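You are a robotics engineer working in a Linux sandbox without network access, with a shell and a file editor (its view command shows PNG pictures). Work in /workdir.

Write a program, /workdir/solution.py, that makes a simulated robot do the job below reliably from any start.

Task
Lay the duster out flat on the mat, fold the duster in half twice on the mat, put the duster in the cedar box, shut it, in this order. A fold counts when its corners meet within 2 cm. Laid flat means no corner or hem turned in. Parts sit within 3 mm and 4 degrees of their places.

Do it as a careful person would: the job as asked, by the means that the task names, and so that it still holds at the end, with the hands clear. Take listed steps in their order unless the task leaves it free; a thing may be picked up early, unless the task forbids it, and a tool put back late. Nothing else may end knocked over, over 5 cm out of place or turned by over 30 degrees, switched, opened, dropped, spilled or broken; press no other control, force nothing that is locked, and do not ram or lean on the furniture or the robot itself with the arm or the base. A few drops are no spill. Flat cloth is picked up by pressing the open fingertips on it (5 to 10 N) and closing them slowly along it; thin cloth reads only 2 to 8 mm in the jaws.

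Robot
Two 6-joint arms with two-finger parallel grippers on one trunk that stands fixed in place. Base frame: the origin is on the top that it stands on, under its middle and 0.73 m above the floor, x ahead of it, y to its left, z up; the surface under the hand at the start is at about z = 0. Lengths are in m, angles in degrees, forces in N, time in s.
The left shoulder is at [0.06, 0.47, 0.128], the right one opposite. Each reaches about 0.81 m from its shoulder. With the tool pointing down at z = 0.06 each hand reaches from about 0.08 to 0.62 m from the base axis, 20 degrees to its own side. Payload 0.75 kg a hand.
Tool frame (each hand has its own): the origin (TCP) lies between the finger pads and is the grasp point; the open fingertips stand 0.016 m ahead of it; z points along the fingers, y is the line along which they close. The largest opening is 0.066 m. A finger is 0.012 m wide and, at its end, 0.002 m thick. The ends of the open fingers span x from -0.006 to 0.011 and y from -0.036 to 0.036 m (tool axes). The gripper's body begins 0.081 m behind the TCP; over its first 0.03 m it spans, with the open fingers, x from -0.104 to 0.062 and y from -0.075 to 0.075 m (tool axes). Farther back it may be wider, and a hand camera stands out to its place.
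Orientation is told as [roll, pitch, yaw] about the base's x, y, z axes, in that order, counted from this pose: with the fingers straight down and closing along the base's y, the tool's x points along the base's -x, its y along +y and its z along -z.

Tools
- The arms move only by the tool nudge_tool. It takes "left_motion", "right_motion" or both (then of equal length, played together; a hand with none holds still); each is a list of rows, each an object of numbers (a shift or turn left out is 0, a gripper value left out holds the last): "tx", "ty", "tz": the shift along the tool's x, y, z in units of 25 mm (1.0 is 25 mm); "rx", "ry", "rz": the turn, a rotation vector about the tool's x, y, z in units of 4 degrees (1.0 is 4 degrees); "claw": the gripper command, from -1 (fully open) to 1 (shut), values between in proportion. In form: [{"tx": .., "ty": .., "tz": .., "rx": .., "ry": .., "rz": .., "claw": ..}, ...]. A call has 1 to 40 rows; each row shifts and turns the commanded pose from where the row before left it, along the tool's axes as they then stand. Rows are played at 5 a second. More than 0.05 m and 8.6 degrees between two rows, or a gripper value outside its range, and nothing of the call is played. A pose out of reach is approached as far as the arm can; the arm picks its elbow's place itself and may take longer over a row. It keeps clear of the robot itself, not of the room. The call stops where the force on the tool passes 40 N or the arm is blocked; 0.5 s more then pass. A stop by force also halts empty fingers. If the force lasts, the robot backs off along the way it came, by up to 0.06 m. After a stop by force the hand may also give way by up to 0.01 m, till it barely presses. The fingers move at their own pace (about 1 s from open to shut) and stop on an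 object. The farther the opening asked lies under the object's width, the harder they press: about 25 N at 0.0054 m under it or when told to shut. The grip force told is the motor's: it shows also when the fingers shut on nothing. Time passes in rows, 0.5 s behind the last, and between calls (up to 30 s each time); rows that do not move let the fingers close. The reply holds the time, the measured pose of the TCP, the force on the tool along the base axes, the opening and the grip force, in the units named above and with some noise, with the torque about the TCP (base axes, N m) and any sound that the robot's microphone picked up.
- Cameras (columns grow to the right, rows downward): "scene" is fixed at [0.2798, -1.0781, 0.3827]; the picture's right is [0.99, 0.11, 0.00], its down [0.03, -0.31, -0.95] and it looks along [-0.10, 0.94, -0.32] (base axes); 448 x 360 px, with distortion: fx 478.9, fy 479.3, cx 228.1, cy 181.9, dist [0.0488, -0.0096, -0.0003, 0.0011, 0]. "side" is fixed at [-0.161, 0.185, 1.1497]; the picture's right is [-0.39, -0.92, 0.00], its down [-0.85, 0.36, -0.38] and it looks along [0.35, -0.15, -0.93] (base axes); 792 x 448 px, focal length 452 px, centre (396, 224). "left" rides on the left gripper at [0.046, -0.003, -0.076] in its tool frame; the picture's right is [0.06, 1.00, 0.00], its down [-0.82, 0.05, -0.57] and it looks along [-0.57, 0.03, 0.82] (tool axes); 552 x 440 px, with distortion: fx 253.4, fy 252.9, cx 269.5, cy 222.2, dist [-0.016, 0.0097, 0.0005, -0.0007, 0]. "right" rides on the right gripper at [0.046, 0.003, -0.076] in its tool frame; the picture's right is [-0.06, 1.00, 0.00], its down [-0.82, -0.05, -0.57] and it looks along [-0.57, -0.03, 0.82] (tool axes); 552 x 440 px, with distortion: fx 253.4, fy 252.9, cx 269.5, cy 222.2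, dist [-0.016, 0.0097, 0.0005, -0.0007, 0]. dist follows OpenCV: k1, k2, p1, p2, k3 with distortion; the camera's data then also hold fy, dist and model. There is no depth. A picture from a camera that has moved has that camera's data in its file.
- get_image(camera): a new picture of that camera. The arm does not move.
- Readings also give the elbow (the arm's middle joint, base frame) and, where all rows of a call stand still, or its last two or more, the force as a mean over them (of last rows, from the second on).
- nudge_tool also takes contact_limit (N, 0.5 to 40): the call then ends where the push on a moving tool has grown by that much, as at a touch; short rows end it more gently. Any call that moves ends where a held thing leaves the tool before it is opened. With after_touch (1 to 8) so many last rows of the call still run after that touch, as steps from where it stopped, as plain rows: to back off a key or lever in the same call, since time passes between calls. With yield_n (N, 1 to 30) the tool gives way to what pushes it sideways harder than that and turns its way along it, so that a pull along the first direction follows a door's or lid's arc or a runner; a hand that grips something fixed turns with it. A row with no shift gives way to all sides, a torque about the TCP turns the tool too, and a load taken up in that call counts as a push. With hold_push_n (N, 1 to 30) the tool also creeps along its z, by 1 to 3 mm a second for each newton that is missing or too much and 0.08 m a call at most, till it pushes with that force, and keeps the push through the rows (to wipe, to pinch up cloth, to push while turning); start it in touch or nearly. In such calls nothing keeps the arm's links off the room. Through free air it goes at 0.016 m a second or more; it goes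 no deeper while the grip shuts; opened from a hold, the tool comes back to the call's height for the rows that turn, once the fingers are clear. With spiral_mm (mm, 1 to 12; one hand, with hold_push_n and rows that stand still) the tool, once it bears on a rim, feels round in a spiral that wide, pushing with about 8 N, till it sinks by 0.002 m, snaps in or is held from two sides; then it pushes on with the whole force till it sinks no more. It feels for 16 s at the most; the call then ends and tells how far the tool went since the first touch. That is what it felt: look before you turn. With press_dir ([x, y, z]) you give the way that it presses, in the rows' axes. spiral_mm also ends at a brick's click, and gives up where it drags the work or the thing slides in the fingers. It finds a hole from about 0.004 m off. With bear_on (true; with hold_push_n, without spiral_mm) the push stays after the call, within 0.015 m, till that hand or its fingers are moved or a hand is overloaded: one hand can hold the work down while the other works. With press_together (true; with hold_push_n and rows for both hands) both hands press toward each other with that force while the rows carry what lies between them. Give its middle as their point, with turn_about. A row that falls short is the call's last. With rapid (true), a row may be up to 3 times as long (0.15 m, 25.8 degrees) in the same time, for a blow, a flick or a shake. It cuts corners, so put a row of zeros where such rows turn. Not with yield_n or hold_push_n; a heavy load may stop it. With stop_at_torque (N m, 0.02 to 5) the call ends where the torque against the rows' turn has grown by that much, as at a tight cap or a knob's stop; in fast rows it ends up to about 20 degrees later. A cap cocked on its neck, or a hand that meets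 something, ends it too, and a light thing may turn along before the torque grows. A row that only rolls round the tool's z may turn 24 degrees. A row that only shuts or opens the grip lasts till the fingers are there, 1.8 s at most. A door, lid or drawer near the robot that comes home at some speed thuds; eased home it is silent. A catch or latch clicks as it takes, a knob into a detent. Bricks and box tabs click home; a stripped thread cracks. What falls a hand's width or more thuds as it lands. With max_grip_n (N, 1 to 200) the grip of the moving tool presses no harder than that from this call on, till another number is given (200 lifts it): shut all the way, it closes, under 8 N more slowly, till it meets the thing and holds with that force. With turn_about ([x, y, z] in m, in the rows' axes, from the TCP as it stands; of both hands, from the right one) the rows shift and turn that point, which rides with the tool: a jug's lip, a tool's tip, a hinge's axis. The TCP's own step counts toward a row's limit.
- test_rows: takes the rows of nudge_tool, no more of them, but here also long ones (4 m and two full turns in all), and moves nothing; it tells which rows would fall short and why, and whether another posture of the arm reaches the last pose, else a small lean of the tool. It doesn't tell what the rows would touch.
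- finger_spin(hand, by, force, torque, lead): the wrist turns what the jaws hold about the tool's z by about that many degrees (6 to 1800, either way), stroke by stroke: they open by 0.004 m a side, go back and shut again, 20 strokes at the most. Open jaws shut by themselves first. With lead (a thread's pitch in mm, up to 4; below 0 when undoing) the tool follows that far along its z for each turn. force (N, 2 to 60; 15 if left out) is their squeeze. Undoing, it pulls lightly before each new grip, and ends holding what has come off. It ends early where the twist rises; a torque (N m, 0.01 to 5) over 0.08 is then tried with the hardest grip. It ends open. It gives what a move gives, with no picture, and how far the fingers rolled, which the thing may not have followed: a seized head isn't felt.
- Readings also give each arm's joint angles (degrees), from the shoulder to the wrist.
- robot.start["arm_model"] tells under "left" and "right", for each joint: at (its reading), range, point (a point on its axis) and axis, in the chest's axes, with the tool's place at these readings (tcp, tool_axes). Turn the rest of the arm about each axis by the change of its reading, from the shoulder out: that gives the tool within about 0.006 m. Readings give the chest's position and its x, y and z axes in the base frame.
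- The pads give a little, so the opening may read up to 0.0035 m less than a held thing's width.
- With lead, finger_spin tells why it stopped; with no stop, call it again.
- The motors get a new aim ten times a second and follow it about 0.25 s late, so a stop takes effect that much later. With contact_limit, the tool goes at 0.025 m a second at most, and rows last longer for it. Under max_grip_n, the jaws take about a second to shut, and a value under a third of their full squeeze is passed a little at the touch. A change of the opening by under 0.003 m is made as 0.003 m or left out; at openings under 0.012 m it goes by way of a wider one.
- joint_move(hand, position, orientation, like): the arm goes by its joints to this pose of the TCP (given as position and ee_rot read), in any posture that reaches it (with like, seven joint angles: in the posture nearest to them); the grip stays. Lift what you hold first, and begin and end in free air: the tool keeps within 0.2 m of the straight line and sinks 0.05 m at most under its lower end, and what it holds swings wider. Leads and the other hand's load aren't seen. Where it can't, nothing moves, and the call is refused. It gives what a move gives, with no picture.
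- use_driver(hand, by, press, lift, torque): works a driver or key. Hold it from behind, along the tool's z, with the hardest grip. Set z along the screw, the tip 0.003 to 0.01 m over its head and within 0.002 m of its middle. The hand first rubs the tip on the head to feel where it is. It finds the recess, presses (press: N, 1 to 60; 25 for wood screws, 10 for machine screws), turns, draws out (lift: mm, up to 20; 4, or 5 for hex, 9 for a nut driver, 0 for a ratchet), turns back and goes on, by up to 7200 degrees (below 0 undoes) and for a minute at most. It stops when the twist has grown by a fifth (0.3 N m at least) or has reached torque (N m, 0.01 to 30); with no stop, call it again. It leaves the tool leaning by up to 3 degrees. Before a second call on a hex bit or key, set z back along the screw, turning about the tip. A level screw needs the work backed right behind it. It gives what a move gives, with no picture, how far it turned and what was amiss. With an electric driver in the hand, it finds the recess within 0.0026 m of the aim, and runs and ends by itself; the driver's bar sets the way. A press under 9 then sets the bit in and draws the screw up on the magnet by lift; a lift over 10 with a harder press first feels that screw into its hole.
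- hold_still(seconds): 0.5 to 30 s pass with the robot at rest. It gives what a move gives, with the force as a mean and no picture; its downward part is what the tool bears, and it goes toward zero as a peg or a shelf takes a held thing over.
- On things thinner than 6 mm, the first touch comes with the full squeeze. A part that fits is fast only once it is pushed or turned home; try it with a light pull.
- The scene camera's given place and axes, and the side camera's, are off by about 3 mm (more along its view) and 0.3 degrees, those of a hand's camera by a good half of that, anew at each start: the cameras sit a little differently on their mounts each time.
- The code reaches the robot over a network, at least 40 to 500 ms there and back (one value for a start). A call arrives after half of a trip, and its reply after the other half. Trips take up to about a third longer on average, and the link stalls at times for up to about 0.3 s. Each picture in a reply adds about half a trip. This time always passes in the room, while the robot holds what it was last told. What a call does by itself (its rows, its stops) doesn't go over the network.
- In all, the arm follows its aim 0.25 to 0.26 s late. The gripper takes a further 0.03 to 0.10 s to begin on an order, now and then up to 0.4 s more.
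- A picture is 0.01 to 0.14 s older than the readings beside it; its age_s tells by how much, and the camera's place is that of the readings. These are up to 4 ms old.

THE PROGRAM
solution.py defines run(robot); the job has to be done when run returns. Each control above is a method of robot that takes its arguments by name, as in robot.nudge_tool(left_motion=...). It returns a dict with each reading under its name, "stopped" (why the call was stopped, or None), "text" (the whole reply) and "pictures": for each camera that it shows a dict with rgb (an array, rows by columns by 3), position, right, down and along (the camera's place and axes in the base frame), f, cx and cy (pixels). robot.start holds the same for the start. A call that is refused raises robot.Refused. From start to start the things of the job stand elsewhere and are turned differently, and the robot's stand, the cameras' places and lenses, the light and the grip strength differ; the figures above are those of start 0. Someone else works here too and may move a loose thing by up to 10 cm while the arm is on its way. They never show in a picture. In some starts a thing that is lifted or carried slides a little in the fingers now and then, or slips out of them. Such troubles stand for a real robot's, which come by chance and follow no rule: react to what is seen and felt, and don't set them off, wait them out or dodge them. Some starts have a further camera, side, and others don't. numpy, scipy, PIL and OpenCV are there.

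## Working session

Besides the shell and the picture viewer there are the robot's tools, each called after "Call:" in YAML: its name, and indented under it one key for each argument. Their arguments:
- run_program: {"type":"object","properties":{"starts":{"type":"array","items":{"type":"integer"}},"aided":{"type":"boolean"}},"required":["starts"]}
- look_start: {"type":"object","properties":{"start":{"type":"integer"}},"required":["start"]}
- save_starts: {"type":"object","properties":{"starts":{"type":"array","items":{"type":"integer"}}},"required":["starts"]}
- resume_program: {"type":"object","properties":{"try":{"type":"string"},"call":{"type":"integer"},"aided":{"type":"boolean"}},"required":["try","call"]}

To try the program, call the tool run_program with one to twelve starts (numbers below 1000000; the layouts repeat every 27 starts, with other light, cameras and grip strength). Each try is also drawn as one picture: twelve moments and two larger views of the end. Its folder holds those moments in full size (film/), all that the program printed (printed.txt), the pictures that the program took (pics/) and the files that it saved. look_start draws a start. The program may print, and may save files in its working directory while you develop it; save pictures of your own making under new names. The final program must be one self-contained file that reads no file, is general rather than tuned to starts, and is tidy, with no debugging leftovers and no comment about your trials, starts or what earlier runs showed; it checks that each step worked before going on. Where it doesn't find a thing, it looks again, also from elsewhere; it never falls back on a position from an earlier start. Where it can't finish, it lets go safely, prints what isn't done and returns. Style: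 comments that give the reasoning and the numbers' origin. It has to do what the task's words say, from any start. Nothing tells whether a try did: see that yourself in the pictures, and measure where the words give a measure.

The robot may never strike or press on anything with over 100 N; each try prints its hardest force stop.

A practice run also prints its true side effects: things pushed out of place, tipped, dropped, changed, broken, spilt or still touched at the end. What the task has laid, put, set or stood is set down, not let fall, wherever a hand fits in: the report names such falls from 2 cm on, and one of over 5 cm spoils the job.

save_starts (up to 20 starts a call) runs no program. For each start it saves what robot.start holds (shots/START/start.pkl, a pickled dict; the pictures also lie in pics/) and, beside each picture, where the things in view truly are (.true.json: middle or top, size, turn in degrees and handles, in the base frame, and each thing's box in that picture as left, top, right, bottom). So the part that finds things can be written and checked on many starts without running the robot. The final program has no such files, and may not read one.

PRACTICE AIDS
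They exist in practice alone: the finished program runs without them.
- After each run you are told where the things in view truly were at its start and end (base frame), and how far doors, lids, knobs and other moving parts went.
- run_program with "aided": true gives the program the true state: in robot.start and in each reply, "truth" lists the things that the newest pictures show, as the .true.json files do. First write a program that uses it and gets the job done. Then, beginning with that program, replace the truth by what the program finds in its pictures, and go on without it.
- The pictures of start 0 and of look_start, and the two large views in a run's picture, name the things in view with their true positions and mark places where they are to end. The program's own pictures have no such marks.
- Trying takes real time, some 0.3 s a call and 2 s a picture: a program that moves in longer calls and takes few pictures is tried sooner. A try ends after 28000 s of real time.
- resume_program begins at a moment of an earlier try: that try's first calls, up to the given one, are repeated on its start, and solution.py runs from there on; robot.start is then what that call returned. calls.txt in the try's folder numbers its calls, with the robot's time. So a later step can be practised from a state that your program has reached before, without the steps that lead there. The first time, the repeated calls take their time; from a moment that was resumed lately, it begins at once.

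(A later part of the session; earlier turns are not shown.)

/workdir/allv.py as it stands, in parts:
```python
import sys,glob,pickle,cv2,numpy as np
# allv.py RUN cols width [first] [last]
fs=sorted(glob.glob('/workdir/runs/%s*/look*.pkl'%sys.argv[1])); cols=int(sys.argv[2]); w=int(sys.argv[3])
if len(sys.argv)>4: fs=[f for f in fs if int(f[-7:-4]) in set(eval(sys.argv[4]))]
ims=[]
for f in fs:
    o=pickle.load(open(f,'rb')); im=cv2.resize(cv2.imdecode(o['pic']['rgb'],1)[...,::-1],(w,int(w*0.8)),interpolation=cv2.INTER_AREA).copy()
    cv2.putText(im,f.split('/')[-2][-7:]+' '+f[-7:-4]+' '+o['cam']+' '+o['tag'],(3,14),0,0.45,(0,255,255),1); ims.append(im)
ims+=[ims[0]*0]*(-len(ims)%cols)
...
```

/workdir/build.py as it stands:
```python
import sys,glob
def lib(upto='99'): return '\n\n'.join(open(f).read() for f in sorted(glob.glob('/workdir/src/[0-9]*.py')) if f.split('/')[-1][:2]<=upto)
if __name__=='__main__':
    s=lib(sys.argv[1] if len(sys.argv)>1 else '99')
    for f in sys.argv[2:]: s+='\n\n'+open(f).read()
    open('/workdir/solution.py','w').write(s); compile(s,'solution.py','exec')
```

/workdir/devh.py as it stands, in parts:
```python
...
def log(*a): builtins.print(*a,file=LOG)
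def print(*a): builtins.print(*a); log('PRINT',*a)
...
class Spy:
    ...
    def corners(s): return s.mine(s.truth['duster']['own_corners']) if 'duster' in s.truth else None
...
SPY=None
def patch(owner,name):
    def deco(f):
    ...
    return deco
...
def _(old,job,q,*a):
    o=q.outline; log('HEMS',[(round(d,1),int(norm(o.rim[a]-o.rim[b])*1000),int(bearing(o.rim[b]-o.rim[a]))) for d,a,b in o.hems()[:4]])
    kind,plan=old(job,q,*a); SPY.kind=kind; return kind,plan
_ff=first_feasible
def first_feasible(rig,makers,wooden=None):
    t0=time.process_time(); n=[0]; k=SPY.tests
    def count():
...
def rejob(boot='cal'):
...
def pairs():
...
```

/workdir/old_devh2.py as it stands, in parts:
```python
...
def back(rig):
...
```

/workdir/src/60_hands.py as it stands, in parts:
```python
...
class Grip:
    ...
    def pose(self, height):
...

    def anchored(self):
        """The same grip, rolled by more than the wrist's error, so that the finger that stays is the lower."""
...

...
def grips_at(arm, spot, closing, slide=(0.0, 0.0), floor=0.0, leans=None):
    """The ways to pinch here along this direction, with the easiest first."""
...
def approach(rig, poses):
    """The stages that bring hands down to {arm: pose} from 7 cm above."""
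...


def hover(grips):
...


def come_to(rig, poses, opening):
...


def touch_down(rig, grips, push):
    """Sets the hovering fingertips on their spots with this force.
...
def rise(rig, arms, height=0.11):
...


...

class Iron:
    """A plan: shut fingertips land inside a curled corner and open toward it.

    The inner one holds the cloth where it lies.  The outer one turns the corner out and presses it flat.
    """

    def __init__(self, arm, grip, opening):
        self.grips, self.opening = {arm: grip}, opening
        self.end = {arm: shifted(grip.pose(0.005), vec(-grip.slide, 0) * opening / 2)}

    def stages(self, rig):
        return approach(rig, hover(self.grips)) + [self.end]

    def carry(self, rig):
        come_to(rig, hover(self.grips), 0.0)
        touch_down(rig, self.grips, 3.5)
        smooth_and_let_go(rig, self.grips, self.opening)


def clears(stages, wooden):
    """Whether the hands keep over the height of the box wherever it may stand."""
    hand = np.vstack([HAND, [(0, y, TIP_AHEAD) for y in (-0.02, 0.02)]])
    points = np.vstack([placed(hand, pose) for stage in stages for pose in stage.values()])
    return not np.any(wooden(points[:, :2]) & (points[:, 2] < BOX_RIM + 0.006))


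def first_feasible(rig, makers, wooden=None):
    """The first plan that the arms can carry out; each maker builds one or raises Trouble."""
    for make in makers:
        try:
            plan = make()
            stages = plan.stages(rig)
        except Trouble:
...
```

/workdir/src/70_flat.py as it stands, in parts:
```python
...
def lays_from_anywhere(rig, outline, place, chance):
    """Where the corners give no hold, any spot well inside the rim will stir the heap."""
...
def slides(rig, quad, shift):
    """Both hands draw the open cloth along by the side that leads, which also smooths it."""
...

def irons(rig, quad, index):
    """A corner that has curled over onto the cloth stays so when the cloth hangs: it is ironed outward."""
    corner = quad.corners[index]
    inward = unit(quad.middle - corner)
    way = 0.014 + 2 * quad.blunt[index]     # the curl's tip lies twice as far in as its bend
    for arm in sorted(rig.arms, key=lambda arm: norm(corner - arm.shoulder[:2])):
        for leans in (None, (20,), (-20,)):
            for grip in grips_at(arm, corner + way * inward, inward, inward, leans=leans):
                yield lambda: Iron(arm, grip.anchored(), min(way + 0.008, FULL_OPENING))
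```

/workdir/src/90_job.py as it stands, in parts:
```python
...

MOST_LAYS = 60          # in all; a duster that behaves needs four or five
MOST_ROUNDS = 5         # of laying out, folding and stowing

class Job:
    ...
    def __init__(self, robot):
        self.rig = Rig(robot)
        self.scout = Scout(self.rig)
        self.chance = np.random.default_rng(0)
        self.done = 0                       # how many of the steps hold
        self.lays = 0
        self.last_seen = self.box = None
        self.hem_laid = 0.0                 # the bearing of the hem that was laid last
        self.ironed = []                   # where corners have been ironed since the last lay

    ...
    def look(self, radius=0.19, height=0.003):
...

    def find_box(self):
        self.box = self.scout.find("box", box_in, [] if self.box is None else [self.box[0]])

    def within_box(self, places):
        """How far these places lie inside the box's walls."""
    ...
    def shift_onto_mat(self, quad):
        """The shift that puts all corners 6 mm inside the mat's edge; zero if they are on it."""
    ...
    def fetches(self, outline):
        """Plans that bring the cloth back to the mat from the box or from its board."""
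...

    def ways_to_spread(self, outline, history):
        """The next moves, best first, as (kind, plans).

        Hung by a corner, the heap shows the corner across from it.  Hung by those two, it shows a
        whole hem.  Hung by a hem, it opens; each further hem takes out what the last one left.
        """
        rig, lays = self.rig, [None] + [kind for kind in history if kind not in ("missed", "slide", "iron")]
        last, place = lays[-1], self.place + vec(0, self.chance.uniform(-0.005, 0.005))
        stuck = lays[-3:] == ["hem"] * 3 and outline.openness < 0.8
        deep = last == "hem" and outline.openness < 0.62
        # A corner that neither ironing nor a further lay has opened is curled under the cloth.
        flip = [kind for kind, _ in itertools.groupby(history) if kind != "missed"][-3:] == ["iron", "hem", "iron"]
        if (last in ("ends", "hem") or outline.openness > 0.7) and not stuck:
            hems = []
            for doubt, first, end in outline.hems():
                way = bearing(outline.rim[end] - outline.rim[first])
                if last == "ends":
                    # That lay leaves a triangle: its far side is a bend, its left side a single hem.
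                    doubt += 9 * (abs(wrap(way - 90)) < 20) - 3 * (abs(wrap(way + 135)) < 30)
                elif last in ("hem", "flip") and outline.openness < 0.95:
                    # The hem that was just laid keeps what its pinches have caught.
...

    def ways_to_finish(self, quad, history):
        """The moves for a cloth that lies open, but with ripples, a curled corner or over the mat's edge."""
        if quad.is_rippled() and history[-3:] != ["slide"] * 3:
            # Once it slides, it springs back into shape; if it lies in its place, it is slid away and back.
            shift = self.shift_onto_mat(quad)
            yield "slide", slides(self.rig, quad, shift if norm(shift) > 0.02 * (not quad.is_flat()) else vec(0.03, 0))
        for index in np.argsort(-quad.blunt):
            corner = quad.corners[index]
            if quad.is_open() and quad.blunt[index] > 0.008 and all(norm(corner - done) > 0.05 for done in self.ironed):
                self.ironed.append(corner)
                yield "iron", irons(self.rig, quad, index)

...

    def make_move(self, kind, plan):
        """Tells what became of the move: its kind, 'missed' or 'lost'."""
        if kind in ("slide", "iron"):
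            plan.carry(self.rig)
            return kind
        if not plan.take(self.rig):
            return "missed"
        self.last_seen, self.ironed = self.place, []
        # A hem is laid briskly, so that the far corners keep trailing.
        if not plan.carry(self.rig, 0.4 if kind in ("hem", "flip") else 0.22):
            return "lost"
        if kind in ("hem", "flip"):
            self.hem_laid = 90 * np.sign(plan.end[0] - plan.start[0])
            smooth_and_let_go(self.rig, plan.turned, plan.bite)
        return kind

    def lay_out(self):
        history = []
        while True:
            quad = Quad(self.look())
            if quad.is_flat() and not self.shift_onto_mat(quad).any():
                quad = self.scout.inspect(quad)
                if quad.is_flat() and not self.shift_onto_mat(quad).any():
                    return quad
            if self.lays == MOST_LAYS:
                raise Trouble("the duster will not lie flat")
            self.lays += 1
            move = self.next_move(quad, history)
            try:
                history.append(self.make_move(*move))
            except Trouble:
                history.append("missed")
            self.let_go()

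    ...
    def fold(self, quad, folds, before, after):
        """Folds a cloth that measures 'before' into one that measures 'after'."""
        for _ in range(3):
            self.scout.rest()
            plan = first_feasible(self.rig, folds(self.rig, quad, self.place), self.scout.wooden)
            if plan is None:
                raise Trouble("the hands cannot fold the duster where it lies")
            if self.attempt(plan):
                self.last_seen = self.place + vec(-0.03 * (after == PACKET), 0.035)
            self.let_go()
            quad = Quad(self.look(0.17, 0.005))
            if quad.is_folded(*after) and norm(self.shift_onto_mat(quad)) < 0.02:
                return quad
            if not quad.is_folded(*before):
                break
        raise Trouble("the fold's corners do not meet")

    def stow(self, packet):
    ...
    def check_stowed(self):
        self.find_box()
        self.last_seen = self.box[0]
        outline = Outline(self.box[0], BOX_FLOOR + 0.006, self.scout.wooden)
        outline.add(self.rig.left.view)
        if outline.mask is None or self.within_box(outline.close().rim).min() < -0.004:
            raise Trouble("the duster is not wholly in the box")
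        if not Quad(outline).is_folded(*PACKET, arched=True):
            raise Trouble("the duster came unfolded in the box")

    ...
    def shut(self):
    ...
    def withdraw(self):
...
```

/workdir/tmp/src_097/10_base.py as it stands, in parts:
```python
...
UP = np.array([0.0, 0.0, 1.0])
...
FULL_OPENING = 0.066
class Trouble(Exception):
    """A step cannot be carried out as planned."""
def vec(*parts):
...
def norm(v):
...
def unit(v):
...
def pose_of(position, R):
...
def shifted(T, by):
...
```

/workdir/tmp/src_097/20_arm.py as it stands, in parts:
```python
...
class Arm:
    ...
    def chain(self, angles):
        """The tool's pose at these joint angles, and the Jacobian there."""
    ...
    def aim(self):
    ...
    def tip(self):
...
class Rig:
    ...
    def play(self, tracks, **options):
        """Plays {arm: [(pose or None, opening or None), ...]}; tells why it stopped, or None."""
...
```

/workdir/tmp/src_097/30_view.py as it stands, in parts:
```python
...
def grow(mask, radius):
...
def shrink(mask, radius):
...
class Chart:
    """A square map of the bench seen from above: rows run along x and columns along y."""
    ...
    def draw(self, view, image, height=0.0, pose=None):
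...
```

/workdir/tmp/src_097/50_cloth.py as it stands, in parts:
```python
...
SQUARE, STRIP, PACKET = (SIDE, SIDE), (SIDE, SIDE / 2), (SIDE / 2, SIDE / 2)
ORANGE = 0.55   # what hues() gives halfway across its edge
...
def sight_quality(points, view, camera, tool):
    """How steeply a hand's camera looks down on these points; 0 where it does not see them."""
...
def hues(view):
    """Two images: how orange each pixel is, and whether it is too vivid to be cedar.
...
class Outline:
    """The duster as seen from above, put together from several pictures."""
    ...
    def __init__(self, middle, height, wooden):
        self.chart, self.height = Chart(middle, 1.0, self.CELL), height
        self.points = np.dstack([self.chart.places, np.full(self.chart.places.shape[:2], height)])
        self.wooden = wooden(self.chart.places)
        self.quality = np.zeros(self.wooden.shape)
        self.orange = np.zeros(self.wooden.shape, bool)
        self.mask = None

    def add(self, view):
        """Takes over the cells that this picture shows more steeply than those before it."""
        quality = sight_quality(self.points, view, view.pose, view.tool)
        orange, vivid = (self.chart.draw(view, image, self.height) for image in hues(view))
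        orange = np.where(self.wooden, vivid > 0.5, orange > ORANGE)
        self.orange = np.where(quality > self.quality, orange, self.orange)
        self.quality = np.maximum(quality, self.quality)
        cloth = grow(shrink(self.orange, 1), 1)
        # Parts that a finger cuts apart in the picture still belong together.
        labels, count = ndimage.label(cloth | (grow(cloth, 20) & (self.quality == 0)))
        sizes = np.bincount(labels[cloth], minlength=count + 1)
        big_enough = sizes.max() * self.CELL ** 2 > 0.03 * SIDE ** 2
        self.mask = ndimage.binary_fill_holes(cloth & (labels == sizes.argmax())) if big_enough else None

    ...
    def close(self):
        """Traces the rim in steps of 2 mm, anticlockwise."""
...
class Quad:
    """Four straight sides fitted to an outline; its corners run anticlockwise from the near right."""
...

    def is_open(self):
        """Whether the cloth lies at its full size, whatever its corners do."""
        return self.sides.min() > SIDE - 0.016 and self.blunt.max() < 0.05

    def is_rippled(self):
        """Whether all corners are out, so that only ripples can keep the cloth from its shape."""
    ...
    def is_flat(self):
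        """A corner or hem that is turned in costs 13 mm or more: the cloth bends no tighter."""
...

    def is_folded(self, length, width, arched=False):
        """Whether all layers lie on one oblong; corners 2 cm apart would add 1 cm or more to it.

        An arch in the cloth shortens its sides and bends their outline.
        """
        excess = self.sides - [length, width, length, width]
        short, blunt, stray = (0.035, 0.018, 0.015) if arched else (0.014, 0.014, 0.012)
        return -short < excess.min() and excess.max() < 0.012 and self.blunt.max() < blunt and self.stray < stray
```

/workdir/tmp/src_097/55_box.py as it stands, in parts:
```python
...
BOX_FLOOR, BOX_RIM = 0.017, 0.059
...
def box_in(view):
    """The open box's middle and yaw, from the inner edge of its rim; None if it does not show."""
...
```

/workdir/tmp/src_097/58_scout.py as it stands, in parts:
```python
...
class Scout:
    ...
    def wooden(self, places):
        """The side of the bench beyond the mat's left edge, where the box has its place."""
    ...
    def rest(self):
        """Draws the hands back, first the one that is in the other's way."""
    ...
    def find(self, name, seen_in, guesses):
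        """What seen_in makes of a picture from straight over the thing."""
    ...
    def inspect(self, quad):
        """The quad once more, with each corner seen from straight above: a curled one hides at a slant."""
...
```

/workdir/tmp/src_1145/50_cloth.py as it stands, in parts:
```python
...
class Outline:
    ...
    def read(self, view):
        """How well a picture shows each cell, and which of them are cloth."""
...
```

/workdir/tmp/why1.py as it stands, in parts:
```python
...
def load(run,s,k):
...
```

```bash
cd /workdir; python3 - <<'E'
import re
def sub(f,a,b):
    s=open(f).read(); assert s.count(a)==1,(f,a,s.count(a)); open(f,'w').write(s.replace(a,b))
f='src/60_hands.py'
s=open(f).read()
i=s.index('class Iron:'); j=s.index('def clears(')
s=s[:i]+'''class Iron:
    """A plan: shut fingertips land inside a curled corner and open until the outer one stands on its tip.

    That turns the corner out, but a curl has set into the cloth and would rise again.  So the
    fingers then close a little: the hump between them bends the cloth the other way.
    """

    BACK = 0.018    # how far they close; a tighter hump would set as well

    def __init__(self, arm, grip, opening):
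        self.arm, self.grip, self.opening = arm, grip, opening
        self.grips, self.outward = {arm: grip.anchored()}, vec(-grip.slide, 0)

    def stages(self, rig):
        opened = shifted(self.grip.pose(0.005), self.outward * self.opening / 2)
        return approach(rig, hover(self.grips)) + [{self.arm: opened}]

    def carry(self, rig):
        arm = self.arm
        come_to(rig, hover(self.grips), 0.0)
        touch_down(rig, self.grips, 3.5)
        rig.play({arm: [(shifted(arm.aim, self.outward * opening / 2), opening)
                        for opening in vec(0, np.linspace(0.006, self.opening, 7), self.opening)]}, hold_push_n=4)
        # Rolled back and 2 mm lower, the outer finger bears as hard as the inner one.
        level = self.grip.R @ self.grips[arm].R.T @ arm.aim[:3, :3]
        rig.move({arm: pose_of(arm.aim[:3, 3] - 0.002 * UP, level)}, speed=0.03)
        rig.play({arm: [(shifted(arm.aim, -self.outward * way / 2), self.opening - way)
                        for way in self.BACK * vec(np.linspace(0, 1, 5), 1, 1)]})
        rise(rig, [arm])


'''+s[j:]
open(f,'w').write(s)
f='src/70_flat.py'
s=open(f).read()
i=s.index('def irons(')
s=s[:i]+'''def irons(rig, quad, index):
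    """A corner that has curled over onto the cloth stays so when the cloth hangs: it is ironed outward."""
    corner = quad.corners[index]
    inward = unit(quad.middle - corner)
    # The curl's tip lies twice as far in as its bend, and the fingers land 14 mm beyond it.
    way = np.clip(0.014 + 2 * quad.blunt[index], 0.058, FULL_OPENING + 0.006)
    for arm in sorted(rig.arms, key=lambda arm: norm(corner - arm.shoulder[:2])):
        for leans in (None, (20,), (-20,)):
            for grip in grips_at(arm, corner + way * inward, inward, inward, leans=leans):
                yield lambda: Iron(arm, grip, way - 0.006)
'''
open(f,'w').write(s)

f='src/50_cloth.py'
sub(f,"        self.mask = None\n\n    def add","        self.mask, self.views = None, []\n\n    def add")
sub(f,"        self.quality = np.maximum(quality, self.quality)\n","        self.quality = np.maximum(quality, self.quality)\n        self.views.append(view)\n")
sub(f,'''    def is_open(self):''','''    def stands_up(self, index):
        """Whether this corner is 1 cm or more off the mat: its tip then shifts with each picture's slant."""
        corner, height = self.corners[index], self.outline.height
        outward = unit(corner - self.middle)
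        chart, tips, slants = Chart(corner - 0.01 * outward, 0.07, 0.001), [], []
        points = np.pad(chart.places[10:-10:10, 10:-10:10], ((0, 0), (0, 0), (0, 1)))
        for view in self.outline.views:
            places = chart.places[grow(shrink(chart.draw(view, hues(view)[0], height) > ORANGE, 1), 1)]
            if len(places) and sight_quality(points, view, view.pose, view.tool).min() > 0:
                tips.append(places[places @ outward > (places @ outward).max() - 0.0015].mean(0))
                slants.append((tips[-1] - view.pose[:2, 3]) / view.pose[2, 3])
        if len(tips) < 2:
            return False
        tips, slants = (np.array(rows) - np.mean(rows, axis=0) for rows in (tips, slants))
        # This comes out 2 mm short, and no corner of a cloth that lies at its full size is 3 cm up.
        return 0.008 < height + np.sum(tips * slants) / np.sum(slants ** 2) < 0.03

    def is_open(self):''')
s=open(f).read()
i=s.index('    def is_folded(')
s=s[:i]+'''    def is_folded(self, shape, arched=False):
        """Whether all layers lie on one oblong; corners 2 cm apart would add 1 cm or more to it.

        A half that lies askew also makes the outline taper and blunts it.  An arch in the cloth
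        shortens its sides and bends them.
        """
        excess = self.sides - np.tile(shape, 2)
        short, long, taper, blunt, stray = ((0.035, 0.0125, 0.035, 0.013, 0.0098) if arched else
                                            (0.011, 0.0105, 0.013, 0.0095, 0.008) if shape == PACKET else
                                            (0.014, 0.012, 0.026, 0.012, 0.01))
        return (-short < excess.min() and excess.max() < long and abs(excess[0] - excess[2]) < taper
                and self.blunt.max() < blunt and self.stray < stray)
'''
open(f,'w').write(s)

f='src/90_job.py'
sub(f,"MOST_LAYS = 60 ","MOST_LAYS = 100")
sub(f,"MOST_ROUNDS = 5 ","MOST_ROUNDS = 12")
sub(f,"self.ironed = []                   #","self.ironed = []                    #")
sub(f,'''    def find_box(self):
        self.box = self.scout.find("box", box_in, [] if self.box is None else [self.box[0]])
''','''    def cloth_at_box(self, view):
        outline = Outline(self.box[0], BOX_FLOOR + 0.006, self.scout.wooden)
        outline.add(view)
        return None if outline.mask is None else outline.close()

    def box_seen(self, view):
        """Cloth that hangs over the rim hides the box's shape, and so shows that it still stands there."""
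        found = box_in(view)
        if found or self.box is None:
            return found
        cloth = self.cloth_at_box(view)
        inside = cloth and self.within_box(cloth.rim)
        return self.box if cloth and inside.min() < -0.004 and inside.max() > -0.01 else None

    def find_box(self):
        self.box = self.scout.find("box", self.box_seen, [] if self.box is None else [self.box[0]])
''')
sub(f,'''        outline = Outline(self.box[0], BOX_FLOOR + 0.006, self.scout.wooden)
        outline.add(self.rig.left.view)
        if outline.mask is None or self.within_box(outline.close().rim).min() < -0.004:
''','''        outline = self.cloth_at_box(self.rig.left.view)
        if outline is None or self.within_box(outline.rim).min() < -0.004:
''')
s=open(f).read()
s=s.replace('is_folded(*','is_folded(')
open(f,'w').write(s)
sub(f,"def ways_to_spread(self, outline, history):","def ways_to_spread(self, outline, history, flip):")
sub(f,'''        # A corner that neither ironing nor a further lay has opened is curled under the cloth.
        flip = [kind for kind, _ in itertools.groupby(history) if kind != "missed"][-3:] == ["iron", "hem", "iron"]
''','')
s=open(f).read()
i=s.index('    def ways_to_finish('); j=s.index('    def make_move(')
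s=s[:i]+'''    def is_laid(self, quad):
        return quad.is_flat() and not self.shift_onto_mat(quad).any()

    def was_ironed(self, corner):
        return any(norm(corner - done) < 0.05 for done in self.ironed)

    def ways_to_finish(self, quad, history):
        """The moves for a cloth that lies open, but with ripples, a curled corner or over the mat's edge."""
        if quad.is_rippled() and not self.is_laid(quad) and history[-3:] != ["slide"] * 3:
            # Once it slides, it springs back into shape; if it lies in its place, it is slid away and back.
            shift = self.shift_onto_mat(quad)
            yield "slide", slides(self.rig, quad, shift if norm(shift) > 0.02 * (not quad.is_flat()) else vec(0.03, 0))
        for index in np.argsort(-quad.blunt):
            # A corner that merely stands up would be tucked in by the fold.
            curled = quad.blunt[index] > 0.008 or (self.is_laid(quad) and quad.stands_up(index))
            if quad.is_open() and curled and not self.was_ironed(quad.corners[index]):
                self.ironed.append(quad.corners[index])
                yield "iron", irons(self.rig, quad, index)

    def next_move(self, quad, history):
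        """The kind of the next move and its plan; None once the cloth lies flat on the mat."""
        outline = quad.outline
        self.scout.rest()
        if self.scout.wooden(outline.chart.places[outline.mask]).mean() < 0.5:
            # A corner that ironing has not opened is curled under the cloth.
            flip = quad.is_open() and any(map(self.was_ironed, quad.corners[quad.blunt > 0.009]))
            moves = self.ways_to_finish(quad, history)
            if history[-2:] == ["missed"] * 2 and not self.is_laid(quad):
                moves = [("corner", lays_from_anywhere(self.rig, outline, self.place, self.chance))]
            elif not self.is_laid(quad):
                moves = itertools.chain(moves, self.ways_to_spread(outline, history, flip))
            for kind, makers in moves:
                plan = first_feasible(self.rig, makers, self.scout.wooden)
                if plan:
                    return kind, plan
        if self.is_laid(quad):
            return None
        plan = first_feasible(self.rig, self.fetches(outline))
        if plan is None:
            raise Trouble("no hand can take hold of the duster where it lies")
        return "fetch", plan

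'''+s[j:]
i=s.index('    def lay_out('); j=s.index('            try:\n                history.append')
s=s[:i]+'''    def lay_out(self):
        history, self.ironed = [], []
        while True:
            quad = Quad(self.look())
            if self.is_laid(quad):
                quad = self.scout.inspect(quad)
            move = self.next_move(quad, history)
            if move is None:
                return quad
            if self.lays == MOST_LAYS:
                raise Trouble("the duster will not lie flat")
            self.lays += 1
'''+s[j:]
open(f,'w').write(s)
sub('devh.py',"    kind,plan=old(job,q,*a); SPY.kind=kind; return kind,plan","    if job.is_laid(q): log('UP',[q.stands_up(i) for i in range(4)])\n    m=old(job,q,*a)\n    if m: SPY.kind=m[0]\n    return m")
E
python3 tmp/curl.py 097 | head -70; sed -n 1,96p src/10_base.py
```

```text
097_start72 start corner ends hem hem-(1:62^1) brush-(1:52^2) hem-() F1[3, 7] F2272 F2272 F2272 

097_start73 start corner ends hem-m hem hem hem hem hem hem hem-(1:33^1) brush-(1:38^1) hem-(1:33^1) brush-(1:32^1) flip hem+(1:34^14) hem+(1:21^20) 

097_start74 start corner ends hem-() F1[6, 10] F29 box21 

097_start75 start corner ends hem hem-(1:34^23) brush-(1:16^22 2:12^4) hem-(1:18^23) brush-(1:20^23) flip hem-x hem+(1:21^1) hem+(1:22^1) flip-m+(1:24^1) flip hem-(1:14^15 3:6^16) 

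097_start76 start corner ends corner ends hem-(1:68^1) hem-(0:28^4) hem-() F1[16, 27] 

097_start77 start corner ends hem-(0:34^1) hem-() slide-() F1[3, 8] F214 box14 

097_start78 start corner ends hem-() F1[7, 14] F2272 

097_start79 start corner ends hem-() F1[7, 9] F219 

097_start80 start corner ends hem-() F1[2, 7] F216 box15 box20 box48 

097_start81 start corner ends hem-() F1[8, 11] F212 box15 

097_start82 start corner ends hem-(2:2^13) F1[8, 9] F220 

097_start83 start corner ends hem-x ends hem+() F1[7, 7] F229 box31 

import itertools
import re

import cv2
import numpy as np
from scipy import ndimage
from scipy.optimize import least_squares

# ---------------------------------------------------------------- geometry

UP = np.array([0.0, 0.0, 1.0])
FINGERS_DOWN = np.diag([-1.0, 1.0, -1.0])   # the tool's axes at roll = pitch = yaw = 0
TIP_AHEAD = 0.016                           # fingertips ahead of the TCP
FULL_OPENING = 0.066


class Trouble(Exception):
    """A step cannot be carried out as planned."""


def vec(*parts):
    return np.hstack(parts).astype(float)


def norm(v):
    return float(np.linalg.norm(v))


def unit(v):
    return np.asarray(v, float) / max(norm(v), 1e-12)


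def heading(degrees):
    return vec(np.cos(np.radians(degrees)), np.sin(np.radians(degrees)))


def bearing(v):
    return float(np.degrees(np.arctan2(v[1], v[0])))


def across(v):
    """The level vector a quarter turn to the left of v."""
    return vec(-v[1], v[0])


def wrap(angle, period=360.0):
    return (angle + period / 2) % period - period / 2


def rotation(rotvec):
    return cv2.Rodrigues(np.asarray(rotvec, float))[0]


def rotvec_of(R):
    axis = 0.5 * vec(R[2, 1] - R[1, 2], R[0, 2] - R[2, 0], R[1, 0] - R[0, 1])
    cosine = (np.trace(R) - 1) / 2
    if cosine < -0.99:
        return cv2.Rodrigues(np.ascontiguousarray(R))[0].ravel()
    return unit(axis) * np.arctan2(norm(axis), cosine)


def spin(axis, degrees):
    return rotation(np.eye(3)["xyz".index(axis)] * np.radians(degrees))


def pose_of(position, R):
    T = np.eye(4)
    T[:3, :3], T[:3, 3] = R, position
    return T


def inverse(T):
    return pose_of(-T[:3, :3].T @ T[:3, 3], T[:3, :3].T)


def shifted(T, by):
    return pose_of(T[:3, 3] + by, T[:3, :3])


def between(A, B, share):
    turn = rotvec_of(A[:3, :3].T @ B[:3, :3])
    return pose_of(A[:3, 3] + share * (B[:3, 3] - A[:3, 3]), A[:3, :3] @ rotation(share * turn))


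def attitude(yaw, lean=0.0):
    """Fingers down, closing across the yaw, leaning toward the yaw: both tips stay level."""
    return spin("z", yaw) @ spin("y", -lean) @ FINGERS_DOWN


def tip_pose(point, R):
    """The TCP's pose that puts the fingertips at this point."""
    return pose_of(point - TIP_AHEAD * R[:, 2], R)


def tip_of(T):
    return T[:3, 3] + TIP_AHEAD * T[:3, 2]
```

```bash
cd /workdir; python3 - <<'E'
def sub(f,a,b):
    s=open(f).read(); assert s.count(a)==1,(f,a,s.count(a)); open(f,'w').write(s.replace(a,b))
f='src/90_job.py'
sub(f,'''        self.ironed = []                    # where''','''        self.relaid = False                 # whether the cloth lay open even before that
        self.ironed = []                    # where''')
sub(f,'''            # A corner that merely stands up would be tucked in by the fold.
            curled = quad.blunt[index] > 0.008 or (self.is_laid(quad) and quad.stands_up(index))
''','''            # A large flap may fall open by its weight in a further lay.  A corner that merely stands
            # up would be tucked in by the fold.
            curled = (0.008 < quad.blunt[index] and (quad.blunt[index] < 0.024 or self.relaid)
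                      or self.is_laid(quad) and quad.stands_up(index))
''')
sub(f,'''            self.lays += 1
''','''            self.lays += 1
            if move[0] not in ("slide", "iron"):
                self.relaid = quad.is_open()
''')
E
cat > exp.py <<'E'
def main():
    job=rejob(); SPY.kind='hem'; job.last_seen=job.place; job.lays=MOST_LAYS-4
    try: q=job.lay_out(); log('LAID',pairs())
    except Trouble as t: log('TROUBLE',t)
E
python3 build.py 99 devh.py exp.py; grep -n "QUAD\|ACT" runs/097_start75/log.txt | cut -c1-200 | head -14
```

```text
27:QUAD 1 start t42 #36 open 0.40 mid [313, -456] sides [145, 198, 176, 211] diag [250, 269] blunt [57, 10, 19, 9] tip [117, 136, 168, 138] stray 46 true sides [90, 197, 164, 120] diag [219, 174] open
40:ACT corner True [23] t71 #47
49:QUAD 2 corner t80 #58 open 0.40 mid [280, -217] sides [155, 350, 114, 289] diag [338, 351] blunt [85, 12, 16, 64] tip [166, 118, 95, 172] stray 68 true sides [159, 204, 184, 250] diag [352, 103] op
78:ACT ends True [29, 36] t116 #75
88:QUAD 3 ends t125 #84 open 0.47 mid [359, -103] sides [218, 359, 176, 215] diag [273, 398] blunt [6, 10, 10, 121] tip [153, 78, 83, 162] stray 83 true sides [238, 202, 233, 259] diag [358, 41] open 
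115:ACT hem True [38, 29] t174 #105
129:QUAD 4 hem t187 #116 open 0.75 mid [201, -131] sides [278, 251, 221, 256] diag [342, 367] blunt [4, 10, 47, 1] tip [103, 108, 130, 59] stray 52 true sides [204, 191, 274, 266] diag [373, 260] open
158:ACT hem True [23, 27] t243 #137
175:QUAD 5 hem t257 #152 open 1.00 mid [251, -60] sides [272, 270, 261, 273] diag [378, 383] blunt [0, 5, 25, 6] tip [105, 126, 145, 102] stray 17 true sides [242, 245, 271, 270] diag [381, 345] open 
191:ACT brush t277 #163
202:QUAD 6 brush t287 #173 open 0.95 mid [253, -55] sides [265, 258, 261, 264] diag [386, 354] blunt [5, 3, 13, 1] tip [105, 112, 136, 114] stray 9 true sides [249, 242, 271, 267] diag [360, 367] open
227:ACT hem True [29, 27] t316 #186
240:QUAD 7 hem t328 #197 open 1.02 mid [213, -128] sides [269, 269, 273, 270] diag [385, 379] blunt [1, 2, 12, 1] tip [119, 115, 156, 105] stray 8 true sides [260, 256, 272, 277] diag [384, 368] open 
256:ACT brush t346 #208
```

Call:
resume_program:
  try: "097_start75"
  call: 152
  aided: true

```text
start 75: the program ran to its end; ended at 326 s after 64 calls; force stops 0; side effects: none; picture: runs/101_start75/film.png
truly, at the start (base frame, m): duster middle [0.311, -0.474, 0.015], its own corners [[0.384, -0.542, 0.001], [0.298, -0.567, 0.012], [0.238, -0.379, 0.001], [0.396, -0.423, 0.001]], 38% lying open; mat top [0.158, -0.131, 0.0], turned 90.0 degrees; duster box top [0.288, 0.204, 0.017], turned -180.0 degrees; cedar lid middle [0.058, 0.239, 0.027], turned -92.0 degrees; cedar box middle [0.288, 0.204, 0.035], turned -90.0 degrees; cedar box job board middle [0.183, 0.204, 0.006], turned -90.0 degrees
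truly, at the end (base frame, m): duster middle [0.209, -0.085, 0.002], its own corners [[0.068, 0.046, 0.001], [0.34, 0.049, 0.012], [0.349, -0.217, 0.005], [0.076, -0.228, 0.003]], 99% lying open; mat top [0.158, -0.131, 0.0], turned 90.0 degrees; duster box top [0.288, 0.204, 0.017], turned -180.0 degrees; cedar lid middle [0.058, 0.239, 0.027], turned -92.0 degrees; cedar box middle [0.288, 0.204, 0.035], turned -90.0 degrees; cedar box job board middle [0.183, 0.204, 0.006], turned -90.0 degrees
```

```bash
cd /workdir; grep -v "^ #" runs/101_start75/log.txt | cut -c1-260
```

```text
QUAD 1 hem t264 #13 open 0.99 mid [251, -60] sides [271, 270, 260, 273] diag [378, 382] blunt [0, 3, 23, 6] tip [115, 106, 151, 115] stray 17 true sides [242, 245, 271, 270] diag [381, 345] open 0.96 top 0.023 z[3, 4, 23, 1]
HEMS [(0.5, 266, -87), (0.6, 269, 3), (2.8, 235, -177), (3.0, 231, 94)]
PLAN Iron tried 1 tests 1 cpu 0.0 
ACT iron t283 #24
QUAD 2 iron t289 #32 open 1.00 mid [251, -59] sides [271, 276, 258, 268] diag [380, 379] blunt [2, 4, 8, 1] tip [104, 115, 95, 118] stray 10 true sides [266, 265, 271, 270] diag [381, 377] open 0.98 top 0.009 z[3, 4, 7, 1]
HEMS [(0.5, 267, -86), (0.6, 265, 3), (1.0, 263, 93), (1.2, 263, -177)]
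PLAN Wipe tried 1 tests 1 cpu 0.1 
ACT slide t305 #41
QUAD 3 slide t313 #50 open 1.02 mid [212, -79] sides [274, 273, 269, 270] diag [385, 382] blunt [1, 3, 7, 2] tip [105, 119, 94, 105] stray 6 true sides [272, 266, 273, 274] diag [385, 383] open 0.99 top 0.012 z[3, 5, 12, 1]
QUAD 4 slide t323 #63 open 1.03 mid [213, -79] sides [274, 268, 271, 273] diag [386, 382] blunt [3, 2, 7, 4] tip [117, 114, 105, 115] stray 5 true sides [272, 266, 273, 274] diag [385, 383] open 0.99 top 0.012 z[3, 5, 12, 1]
HEMS [(0.4, 269, -87), (0.5, 269, 3), (0.9, 266, -178), (1.0, 261, 92)]
UP [False, False, True, False]
LAID [[70, 50, 1], [342, 57, 12], [355, -209, 5], [82, -223, 3]]
END t326 #64
```

```bash
cd /workdir; python3 - <<'E'
def sub(f,a,b):
    s=open(f).read(); assert s.count(a)==1,(f,a,s.count(a)); open(f,'w').write(s.replace(a,b))
f='src/90_job.py'
sub(f,'''    def was_ironed(self, corner):
        return any(norm(corner - done) < 0.05 for done in self.ironed)
''','''    def times_ironed(self, corner):
        return sum(norm(corner - done) < 0.05 for done in self.ironed)
''')
s=open(f).read()
i=s.index("        for index in np.argsort(-quad.blunt):"); j=s.index("                self.ironed.append(")
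s=s[:i]+'''        for index in np.argsort(-quad.blunt):
            times = self.times_ironed(quad.corners[index])
            # A large flap may fall open by its weight in a further lay.
            curled = quad.is_open() and 0.008 < quad.blunt[index] and (quad.blunt[index] < 0.024 or self.relaid)
            # A corner that merely stands up would be tucked in by the fold.
            if (curled and times == 0) or (self.is_laid(quad) and times < 2 and quad.stands_up(index)):
'''+s[j:]
s=s.replace("map(self.was_ironed,","map(self.times_ironed,")
open(f,'w').write(s)
E
cat > exp.py <<'E'
def main():
    job=rejob(); SPY.kind='F2'; job.last_seen=job.place+vec(-0.03,0.035)
    q=Quad(job.look(0.12,0.005)); log('folded',q.is_folded(PACKET))
    job.stow(q); job.shut(); job.withdraw()
E
python3 build.py 99 devh.py exp.py
```

```text
(no output)
```

Call:
resume_program:
  try: "085_start43"
  call: 221
  aided: true

```text
start 43: the program ran to its end; ended at 405 s after 37 calls; force stops 0; side effects: none; picture: runs/102_start43/film.png
truly, at the start (base frame, m): duster middle [0.342, -0.458, 0.015], its own corners [[0.375, -0.571, 0.02], [0.308, -0.536, 0.023], [0.301, -0.324, 0.002], [0.433, -0.457, 0.003]], 33% lying open; mat top [0.158, -0.131, 0.0], turned 90.0 degrees; duster box top [0.288, 0.204, 0.017], turned -180.0 degrees; cedar lid middle [0.07, 0.223, 0.027], turned -177.0 degrees; cedar box middle [0.288, 0.204, 0.035], turned -90.0 degrees; cedar box job board middle [0.183, 0.204, 0.006], turned -90.0 degrees
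truly, at the end (base frame, m): duster middle [0.282, 0.199, 0.021], its own corners [[0.218, 0.123, 0.021], [0.22, 0.121, 0.02], [0.228, 0.141, 0.025], [0.224, 0.138, 0.022]], 28% lying open; mat top [0.158, -0.131, 0.0], turned 90.0 degrees; duster box top [0.288, 0.204, 0.017], turned -180.0 degrees; cedar lid middle [0.07, 0.223, 0.027], turned -177.0 degrees; cedar box middle [0.288, 0.204, 0.035], turned -90.0 degrees; cedar box job board middle [0.183, 0.204, 0.006], turned -90.0 degrees
```

```bash
cd /workdir; cut -c1-250 runs/102_start43/log.txt
```

```text
 #1 look 1 left 
 #2 look 2 right 
 #4 t348.9 r 5 [0.1858, -0.1735, 0.3244] [0.9, 8.8, 89.7] F [-2.9, -8.7, -8.4] w 0.0657 0.1   
 #5 look 3 right 
QUAD 1 F2 t349 #5 open 0.26 mid [174, -92] sides [138, 141, 136, 133] diag [196, 192] blunt [4, 3, 7, 2] tip [116, 107, 119, 105] stray 4 true sides [0, 9, 7, 3] diag [9, 3] open 0.27 top 0.02 z[3, 9, 9, 9] GAPS [2, 12, 8, 3, 11, 5] [[114, -168, 3], 
folded True
STEP stow t349 #5
 #8 t351.6 l 8 [0.2834, 0.1891, 0.1904] [2.8, 27.7, -88.6] F [-5.5, 9.5, -4.1] w 0.0659 0.0   
 #8 t351.6 r 8 [0.2691, -0.2637, 0.2224] [1.9, 0.1, 49.3] F [6.6, 7.7, 4.3] w 0.0657 0.0   
 #9 look 4 left 
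FOUND box [293.  200.4] [-0.5296] (array([293. , 200.3,  35. ]), -90.0, 0) t352 #9
 #10 t354.7 l 8 [0.271, 0.2807, 0.2166] [3.2, 2.2, -50.2] F [5.1, -6.7, 3.5] w 0.0659 0.0   
PLAN Stow tried 1 tests 1 cpu 0.1 
 #12 t357.8 r 11 [0.235, 0.0007, 0.0564] [46.0, -0.5, 82.0] F [1.7, 2.0, 3.5] w 0.0397 0.1   
 #13 t358.7 r 2 [0.2319, -0.005, 0.0431] [46.3, 0.3, 82.4] F [2.6, 2.9, 3.9] w 0.0397 0.0   
 #14 t359.9 r 3 [0.2322, -0.0045, 0.0367] [46.3, 0.1, 82.4] F [1.8, 2.4, 3.9] w 0.0397 0.0   
 #15 t361.8 r 6 [0.2223, -0.0277, 0.0328] [46.4, -1.4, 81.1] F [13.5, 15.8, 3.7] w 0.0393 0.1   
 #16 t362.9 r 3 [0.2205, -0.0298, 0.0329] [46.3, -1.4, 80.7] F [13.4, 14.3, 3.2] w 0.0393 0.1   
 #17 t365.3 r 9 [0.2186, -0.0314, 0.0231] [46.2, -0.4, 81.9] F [-8.95, -11.1, 2.55] w 0.0034 5.9   
ACT nip True 0.0034
 #18 t367.3 r 7 [0.2297, -0.0347, 0.0662] [69.4, 0.7, 67.6] F [9.8, 11.5, -7.5] w 0.0032 5.3   
 #19 t368.3 r 2 [0.2288, -0.0387, 0.0686] [69.8, 0.9, 67.3] F [10.8, 12.0, -7.0] w 0.0032 6.0   
 #20 t371.8 l 13 [0.1475, -0.0233, 0.0483] [-44.7, -2.1, 3.1] F [1.2, 1.0, 1.3] w 0.0659 0.0   
 #21 t372.8 l 2 [0.1469, -0.0252, 0.0467] [-45.3, -0.4, 4.6] F [0.4, -0.1, 1.5] w 0.0659 0.0   
 #22 t373.9 l 3 [0.1435, -0.0276, 0.0388] [-44.7, -0.1, 4.5] F [-0.2, 7.7, 4.5] w 0.0659 0.1   
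 #23 t375.1 l 3 [0.1462, -0.0361, 0.0395] [-44.5, -0.2, 4.7] F [-3.2, 7.3, 3.8] w 0.0659 0.0   
 #24 t376.3 l 3 [0.149, -0.0463, 0.0361] [-44.1, -0.5, 4.8] F [-3.0, 9.0, 2.7] w 0.0659 0.2   
 #25 t377.7 l 4 [0.1525, -0.0584, 0.0358] [-43.6, -0.7, 5.4] F [-2.8, 8.4, 3.0] w 0.0659 0.0   
 #26 t379.1 l 4 [0.1545, -0.07, 0.0353] [-43.2, -1.0, 5.6] F [-2.6, 10.2, 1.2] w 0.0659 0.1   
 #27 t383.5 l 9 [0.154, -0.071, 0.0352] [-43.1, -1.1, 5.4] F [-2.46, 8.54, 2.4] w 0.003 24.4   
 #28 t385.7 r 4 [0.2286, -0.0393, 0.0708] [69.8, 0.7, 67.3] F [1.82, 2.08, -0.6] w 0.0201 0.0   
 #29 t387.6 r 6 [0.2721, -0.0569, 0.097] [69.5, -0.6, 67.2] F [-10.9, -8.7, 2.7] w 0.0201 0.0   
 #30 look 5 left bite
ACT bite True 0.003 [165, -83, 27] [2, 17, 8, 10, 17, 10] t388 #30
 #31 t390.7 r 11 [0.2693, -0.2625, 0.223] [2.0, 0.0, 49.0] F [7.5, 7.3, 4.6] w 0.0654 0.0   
 #32 t397.3 l 30 [0.2706, 0.2291, 0.0504] [-33.8, -0.1, -4.2] F [0.2, -0.4, 4.8] w 0.003 24.1   
 #33 t398.7 l 4 [0.2682, 0.2246, 0.0513] [-33.4, 0.4, -4.0] F [-2.4, 3.3, -0.2] w 0.0201 0.0   
 #34 t401.1 l 9 [0.27, 0.2848, 0.1279] [-32.4, 0.8, -3.3] F [0.8, -1.2, -6.5] w 0.0201 0.1   
 #36 t405.0 l 16 [0.2954, 0.1989, 0.1899] [2.6, 27.8, -88.5] F [-5.2, 9.3, -4.3] w 0.0657 0.1   
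 #37 look 6 left 
FOUND box [293.2 200.5] [-0.5275] (array([293. , 200.3,  35. ]), -90.0, 0) t405 #37
QUAD 2 box t405 #37 open 0.25 mid [287, 199] sides [130, 137, 132, 141] diag [196, 186] blunt [20, 1, 1, 14] tip [79, 105, 94, 135] stray 17 true sides [3, 22, 5, 16] diag [21, 17] open 0.28 top 0.035 z[21, 25, 25, 25] GAPS [3, 22, 6, 16, 21, 18] [[2
CRASH Traceback (most recent call last):
  File "solution.py", line 2327, in run
    try: main()
         ~~~~^^
  File "solution.py", line 2388, in main
    job.stow(q); job.shut(); job.withdraw()
    ~~~~~~~~^^^
  File "solution.py", line 2246, in <lambda>
    old=getattr(owner,name); setattr(owner,name,lambda *a,**k: f(old,*a,**k)); return f
                                                               ~^^^^^^^^^^^^
  File "solution.py", line 2294, in _
    def _(old,job,q): SPY.kind='box'; log('STEP stow',SPY.now()); return old(job,q)
                                                                         ~~~^^^^^^^
  File "solution.py", line 2125, in stow
    return self.check_stowed()
           ~~~~~~~~~~~~~~~~~^^
  File "solution.py", line 2139, in check_stowed
    raise Trouble("the duster came unfolded in the box")
<run_path>.Trouble: the duster came unfolded in the box

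END t405 #37
```

```bash
cd /workdir; grep "QUAD" runs/102_start43/log.txt | cut -c150-500; python3 allv.py 102_start43 2 552 "range(3,7)"
```

```text
[0, 9, 7, 3] diag [9, 3] open 0.27 top 0.02 z[3, 9, 9, 9] GAPS [2, 12, 8, 3, 11, 5] [[114, -168, 3], [114, -168, 1], [116, -159, 9], [116, -166, 5]]
es [3, 22, 5, 16] diag [21, 17] open 0.28 top 0.035 z[21, 25, 25, 25] GAPS [3, 22, 6, 16, 21, 18] [[222, 120, 21], [224, 118, 20], [232, 138, 25], [228, 135, 22]]
```

View /workdir/tmp/a.png

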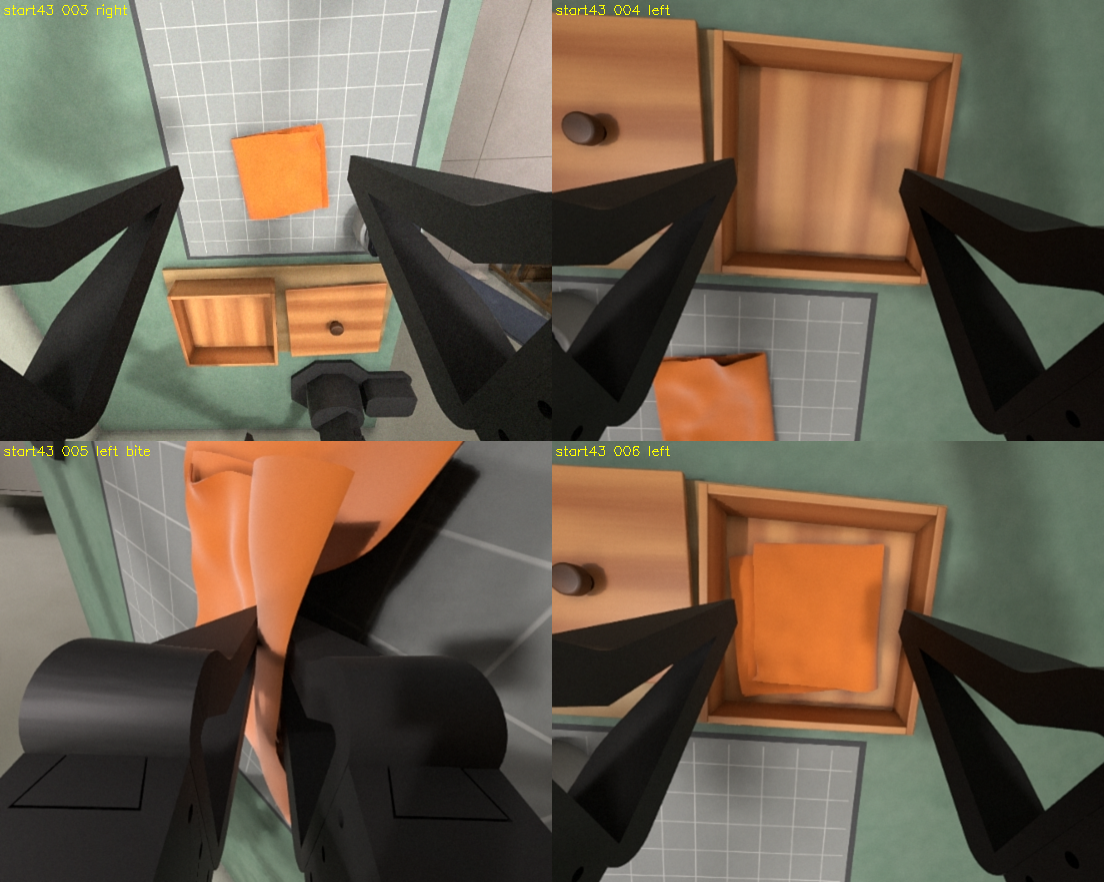

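```bash
cd /workdir; cat > tmp/sh.py <<'E'
import sys,glob,pickle,numpy as np
mm=lambda x: np.round(np.asarray(x,float)*1000).astype(int).tolist()
def vecs(c):
    # which pairing is the first fold: corners 0-1/2-3 or 1-2/3-0
    return c
for run in sys.argv[1:]:
  for d in sorted(glob.glob('/workdir/runs/%s_start*'%run)):
    O=[pickle.load(open(f,'rb')) for f in sorted(glob.glob(d+'/out*.pkl'))]
    for o,n in zip(O,O[1:]):
        if o['tag']=='F2' and n['tag']=='box' and o['truth'] is not None:
            c,e=o['truth'],n['truth']; k=np.argsort(c[:,2])
            g=lambda c: max(mm([np.linalg.norm(a-b) for a in c for b in c]))
            print(d.split('/')[-1],'mat',g(c),mm((c[k]-c[k[0]])[1:,:2]),'box',g(e),mm((e[k]-e[k[0]])[1:,:2]),'shift of upper',mm(((e[k[2:]].mean(0)-e[k[:2]].mean(0))-(c[k[2:]].mean(0)-c[k[:2]].mean(0)))[:2]),'mid',mm(n['quad'].mean(0)))
E
python3 tmp/sh.py 08? 09? 10?
```

```text
084_start42 mat 21 [[7, -12], [-3, 6], [7, -6]] box 17 [[5, 6], [11, -6], [11, 9]] shift of upper [10, -8] mid [297, 217]
084_start47 mat 28 [[10, -18], [-6, -1], [15, -20]] box 42 [[-42, 6], [-33, -10], [-24, -9]] shift of upper [-7, -11] mid [291, 223]
091_start50 mat 26 [[9, -7], [23, -12], [6, -12]] box 30 [[7, -4], [26, -14], [6, -8]] shift of upper [2, -1] mid [292, 213]
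091_start51 mat 13 [[0, -6], [-2, -1], [4, -4]] box 11 [[-3, -2], [-4, 2], [3, -4]] shift of upper [0, 0] mid [276, 213]
091_start52 mat 15 [[-1, 1], [-6, 4], [-5, 7]] box 18 [[-4, 3], [-7, 14], [-3, 14]] shift of upper [2, 7] mid [293, 207]
091_start53 mat 15 [[6, 6], [2, 6], [3, 0]] box 14 [[2, 2], [0, 2], [7, -6]] shift of upper [3, -3] mid [283, 211]
091_start54 mat 18 [[3, -3], [-10, 1], [-9, 8]] box 15 [[0, -1], [-13, 5], [-8, 7]] shift of upper [0, 1] mid [281, 219]
091_start56 mat 20 [[-10, -4], [2, -3], [8, -1]] box 17 [[-7, 5], [-1, 3], [7, 1]] shift of upper [-4, 0] mid [287, 221]
091_start58 mat 29 [[5, -1], [-12, 4], [14, -8]] box 28 [[5, -1], [-12, 5], [13, -8]] shift of upper [0, 1] mid [168, -112]
091_start58 mat 9 [[1, 0], [-8, 2], [-1, 0]] box 10 [[1, -1], [-3, 2], [6, 0]] shift of upper [6, 0] mid [285, 211]
091_start59 mat 15 [[-5, -5], [-4, -8], [0, -6]] box 15 [[-5, 0], [-6, 0], [0, 0]] shift of upper [-1, 5] mid [287, 214]
095_start60 mat 23 [[-12, 11], [-16, 12], [0, -2]] box 20 [[-8, 3], [-12, 6], [4, -3]] shift of upper [2, 1] mid [282, 225]
095_start61 mat 16 [[3, -1], [11, -8], [9, -10]] box 18 [[-5, 0], [5, -6], [8, -10]] shift of upper [1, 0] mid [288, 215]
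095_start69 mat 33 [[9, -6], [0, 19], [17, -9]] box 37 [[11, -7], [0, 18], [19, -13]] shift of upper [0, -2] mid [266, 214]
095_start71 mat 18 [[-2, -2], [-3, -9], [9, -12]] box 17 [[0, 0], [-1, -2], [13, -7]] shift of upper [2, 5] mid [273, 215]
097_start74 mat 9 [[-4, -1], [1, 4], [-2, 6]] box 21 [[-1, 1], [1, 21], [5, 19]] shift of upper [2, 14] mid [268, 201]
097_start77 mat 14 [[0, 0], [0, 2], [1, 4]] box 14 [[1, -5], [3, -1], [7, -3]] shift of upper [4, -3] mid [280, 208]
097_start80 mat 16 [[0, 0], [9, 0], [8, 4]] box 15 [[-1, 0], [6, 0], [9, 3]] shift of upper [-1, 0] mid [165, -88]
097_start81 mat 12 [[-6, 0], [-5, 0], [-10, 5]] box 15 [[-3, 0], [-11, 9], [-8, 7]] shift of upper [-4, 5] mid [279, 216]
097_start83 mat 29 [[-6, 0], [-28, 3], [-16, 5]] box 31 [[-4, 1], [-29, 10], [-17, 8]] shift of upper [-2, 5] mid [288, 216]
102_start43 mat 12 [[0, 0], [2, 2], [2, 9]] box 22 [[-2, 2], [4, 17], [8, 20]] shift of upper [5, 12] mid [287, 199]
```

```bash
cd /workdir; cat > exp.py <<'E'
class Enough(Exception): pass
@patch(Job,'next_move')
def _(old,job,q,*a):
    if SPY.last['t']>930 and not job.is_laid(q): raise Enough()
    return old(job,q,*a)
@patch(Job,'fold')
def _(old,job,q,folds,*a):
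    if SPY.last['t']>1020 and folds is first_folds: raise Enough()
    return old(job,q,folds,*a)
E
python3 build.py 99 devh.py exp.py; rm -rf tmp/src_103; cp -r src tmp/src_103; python3 -m pyflakes solution.py 2>&1 | head
```

```text
python3.13: No module named pyflakes
```

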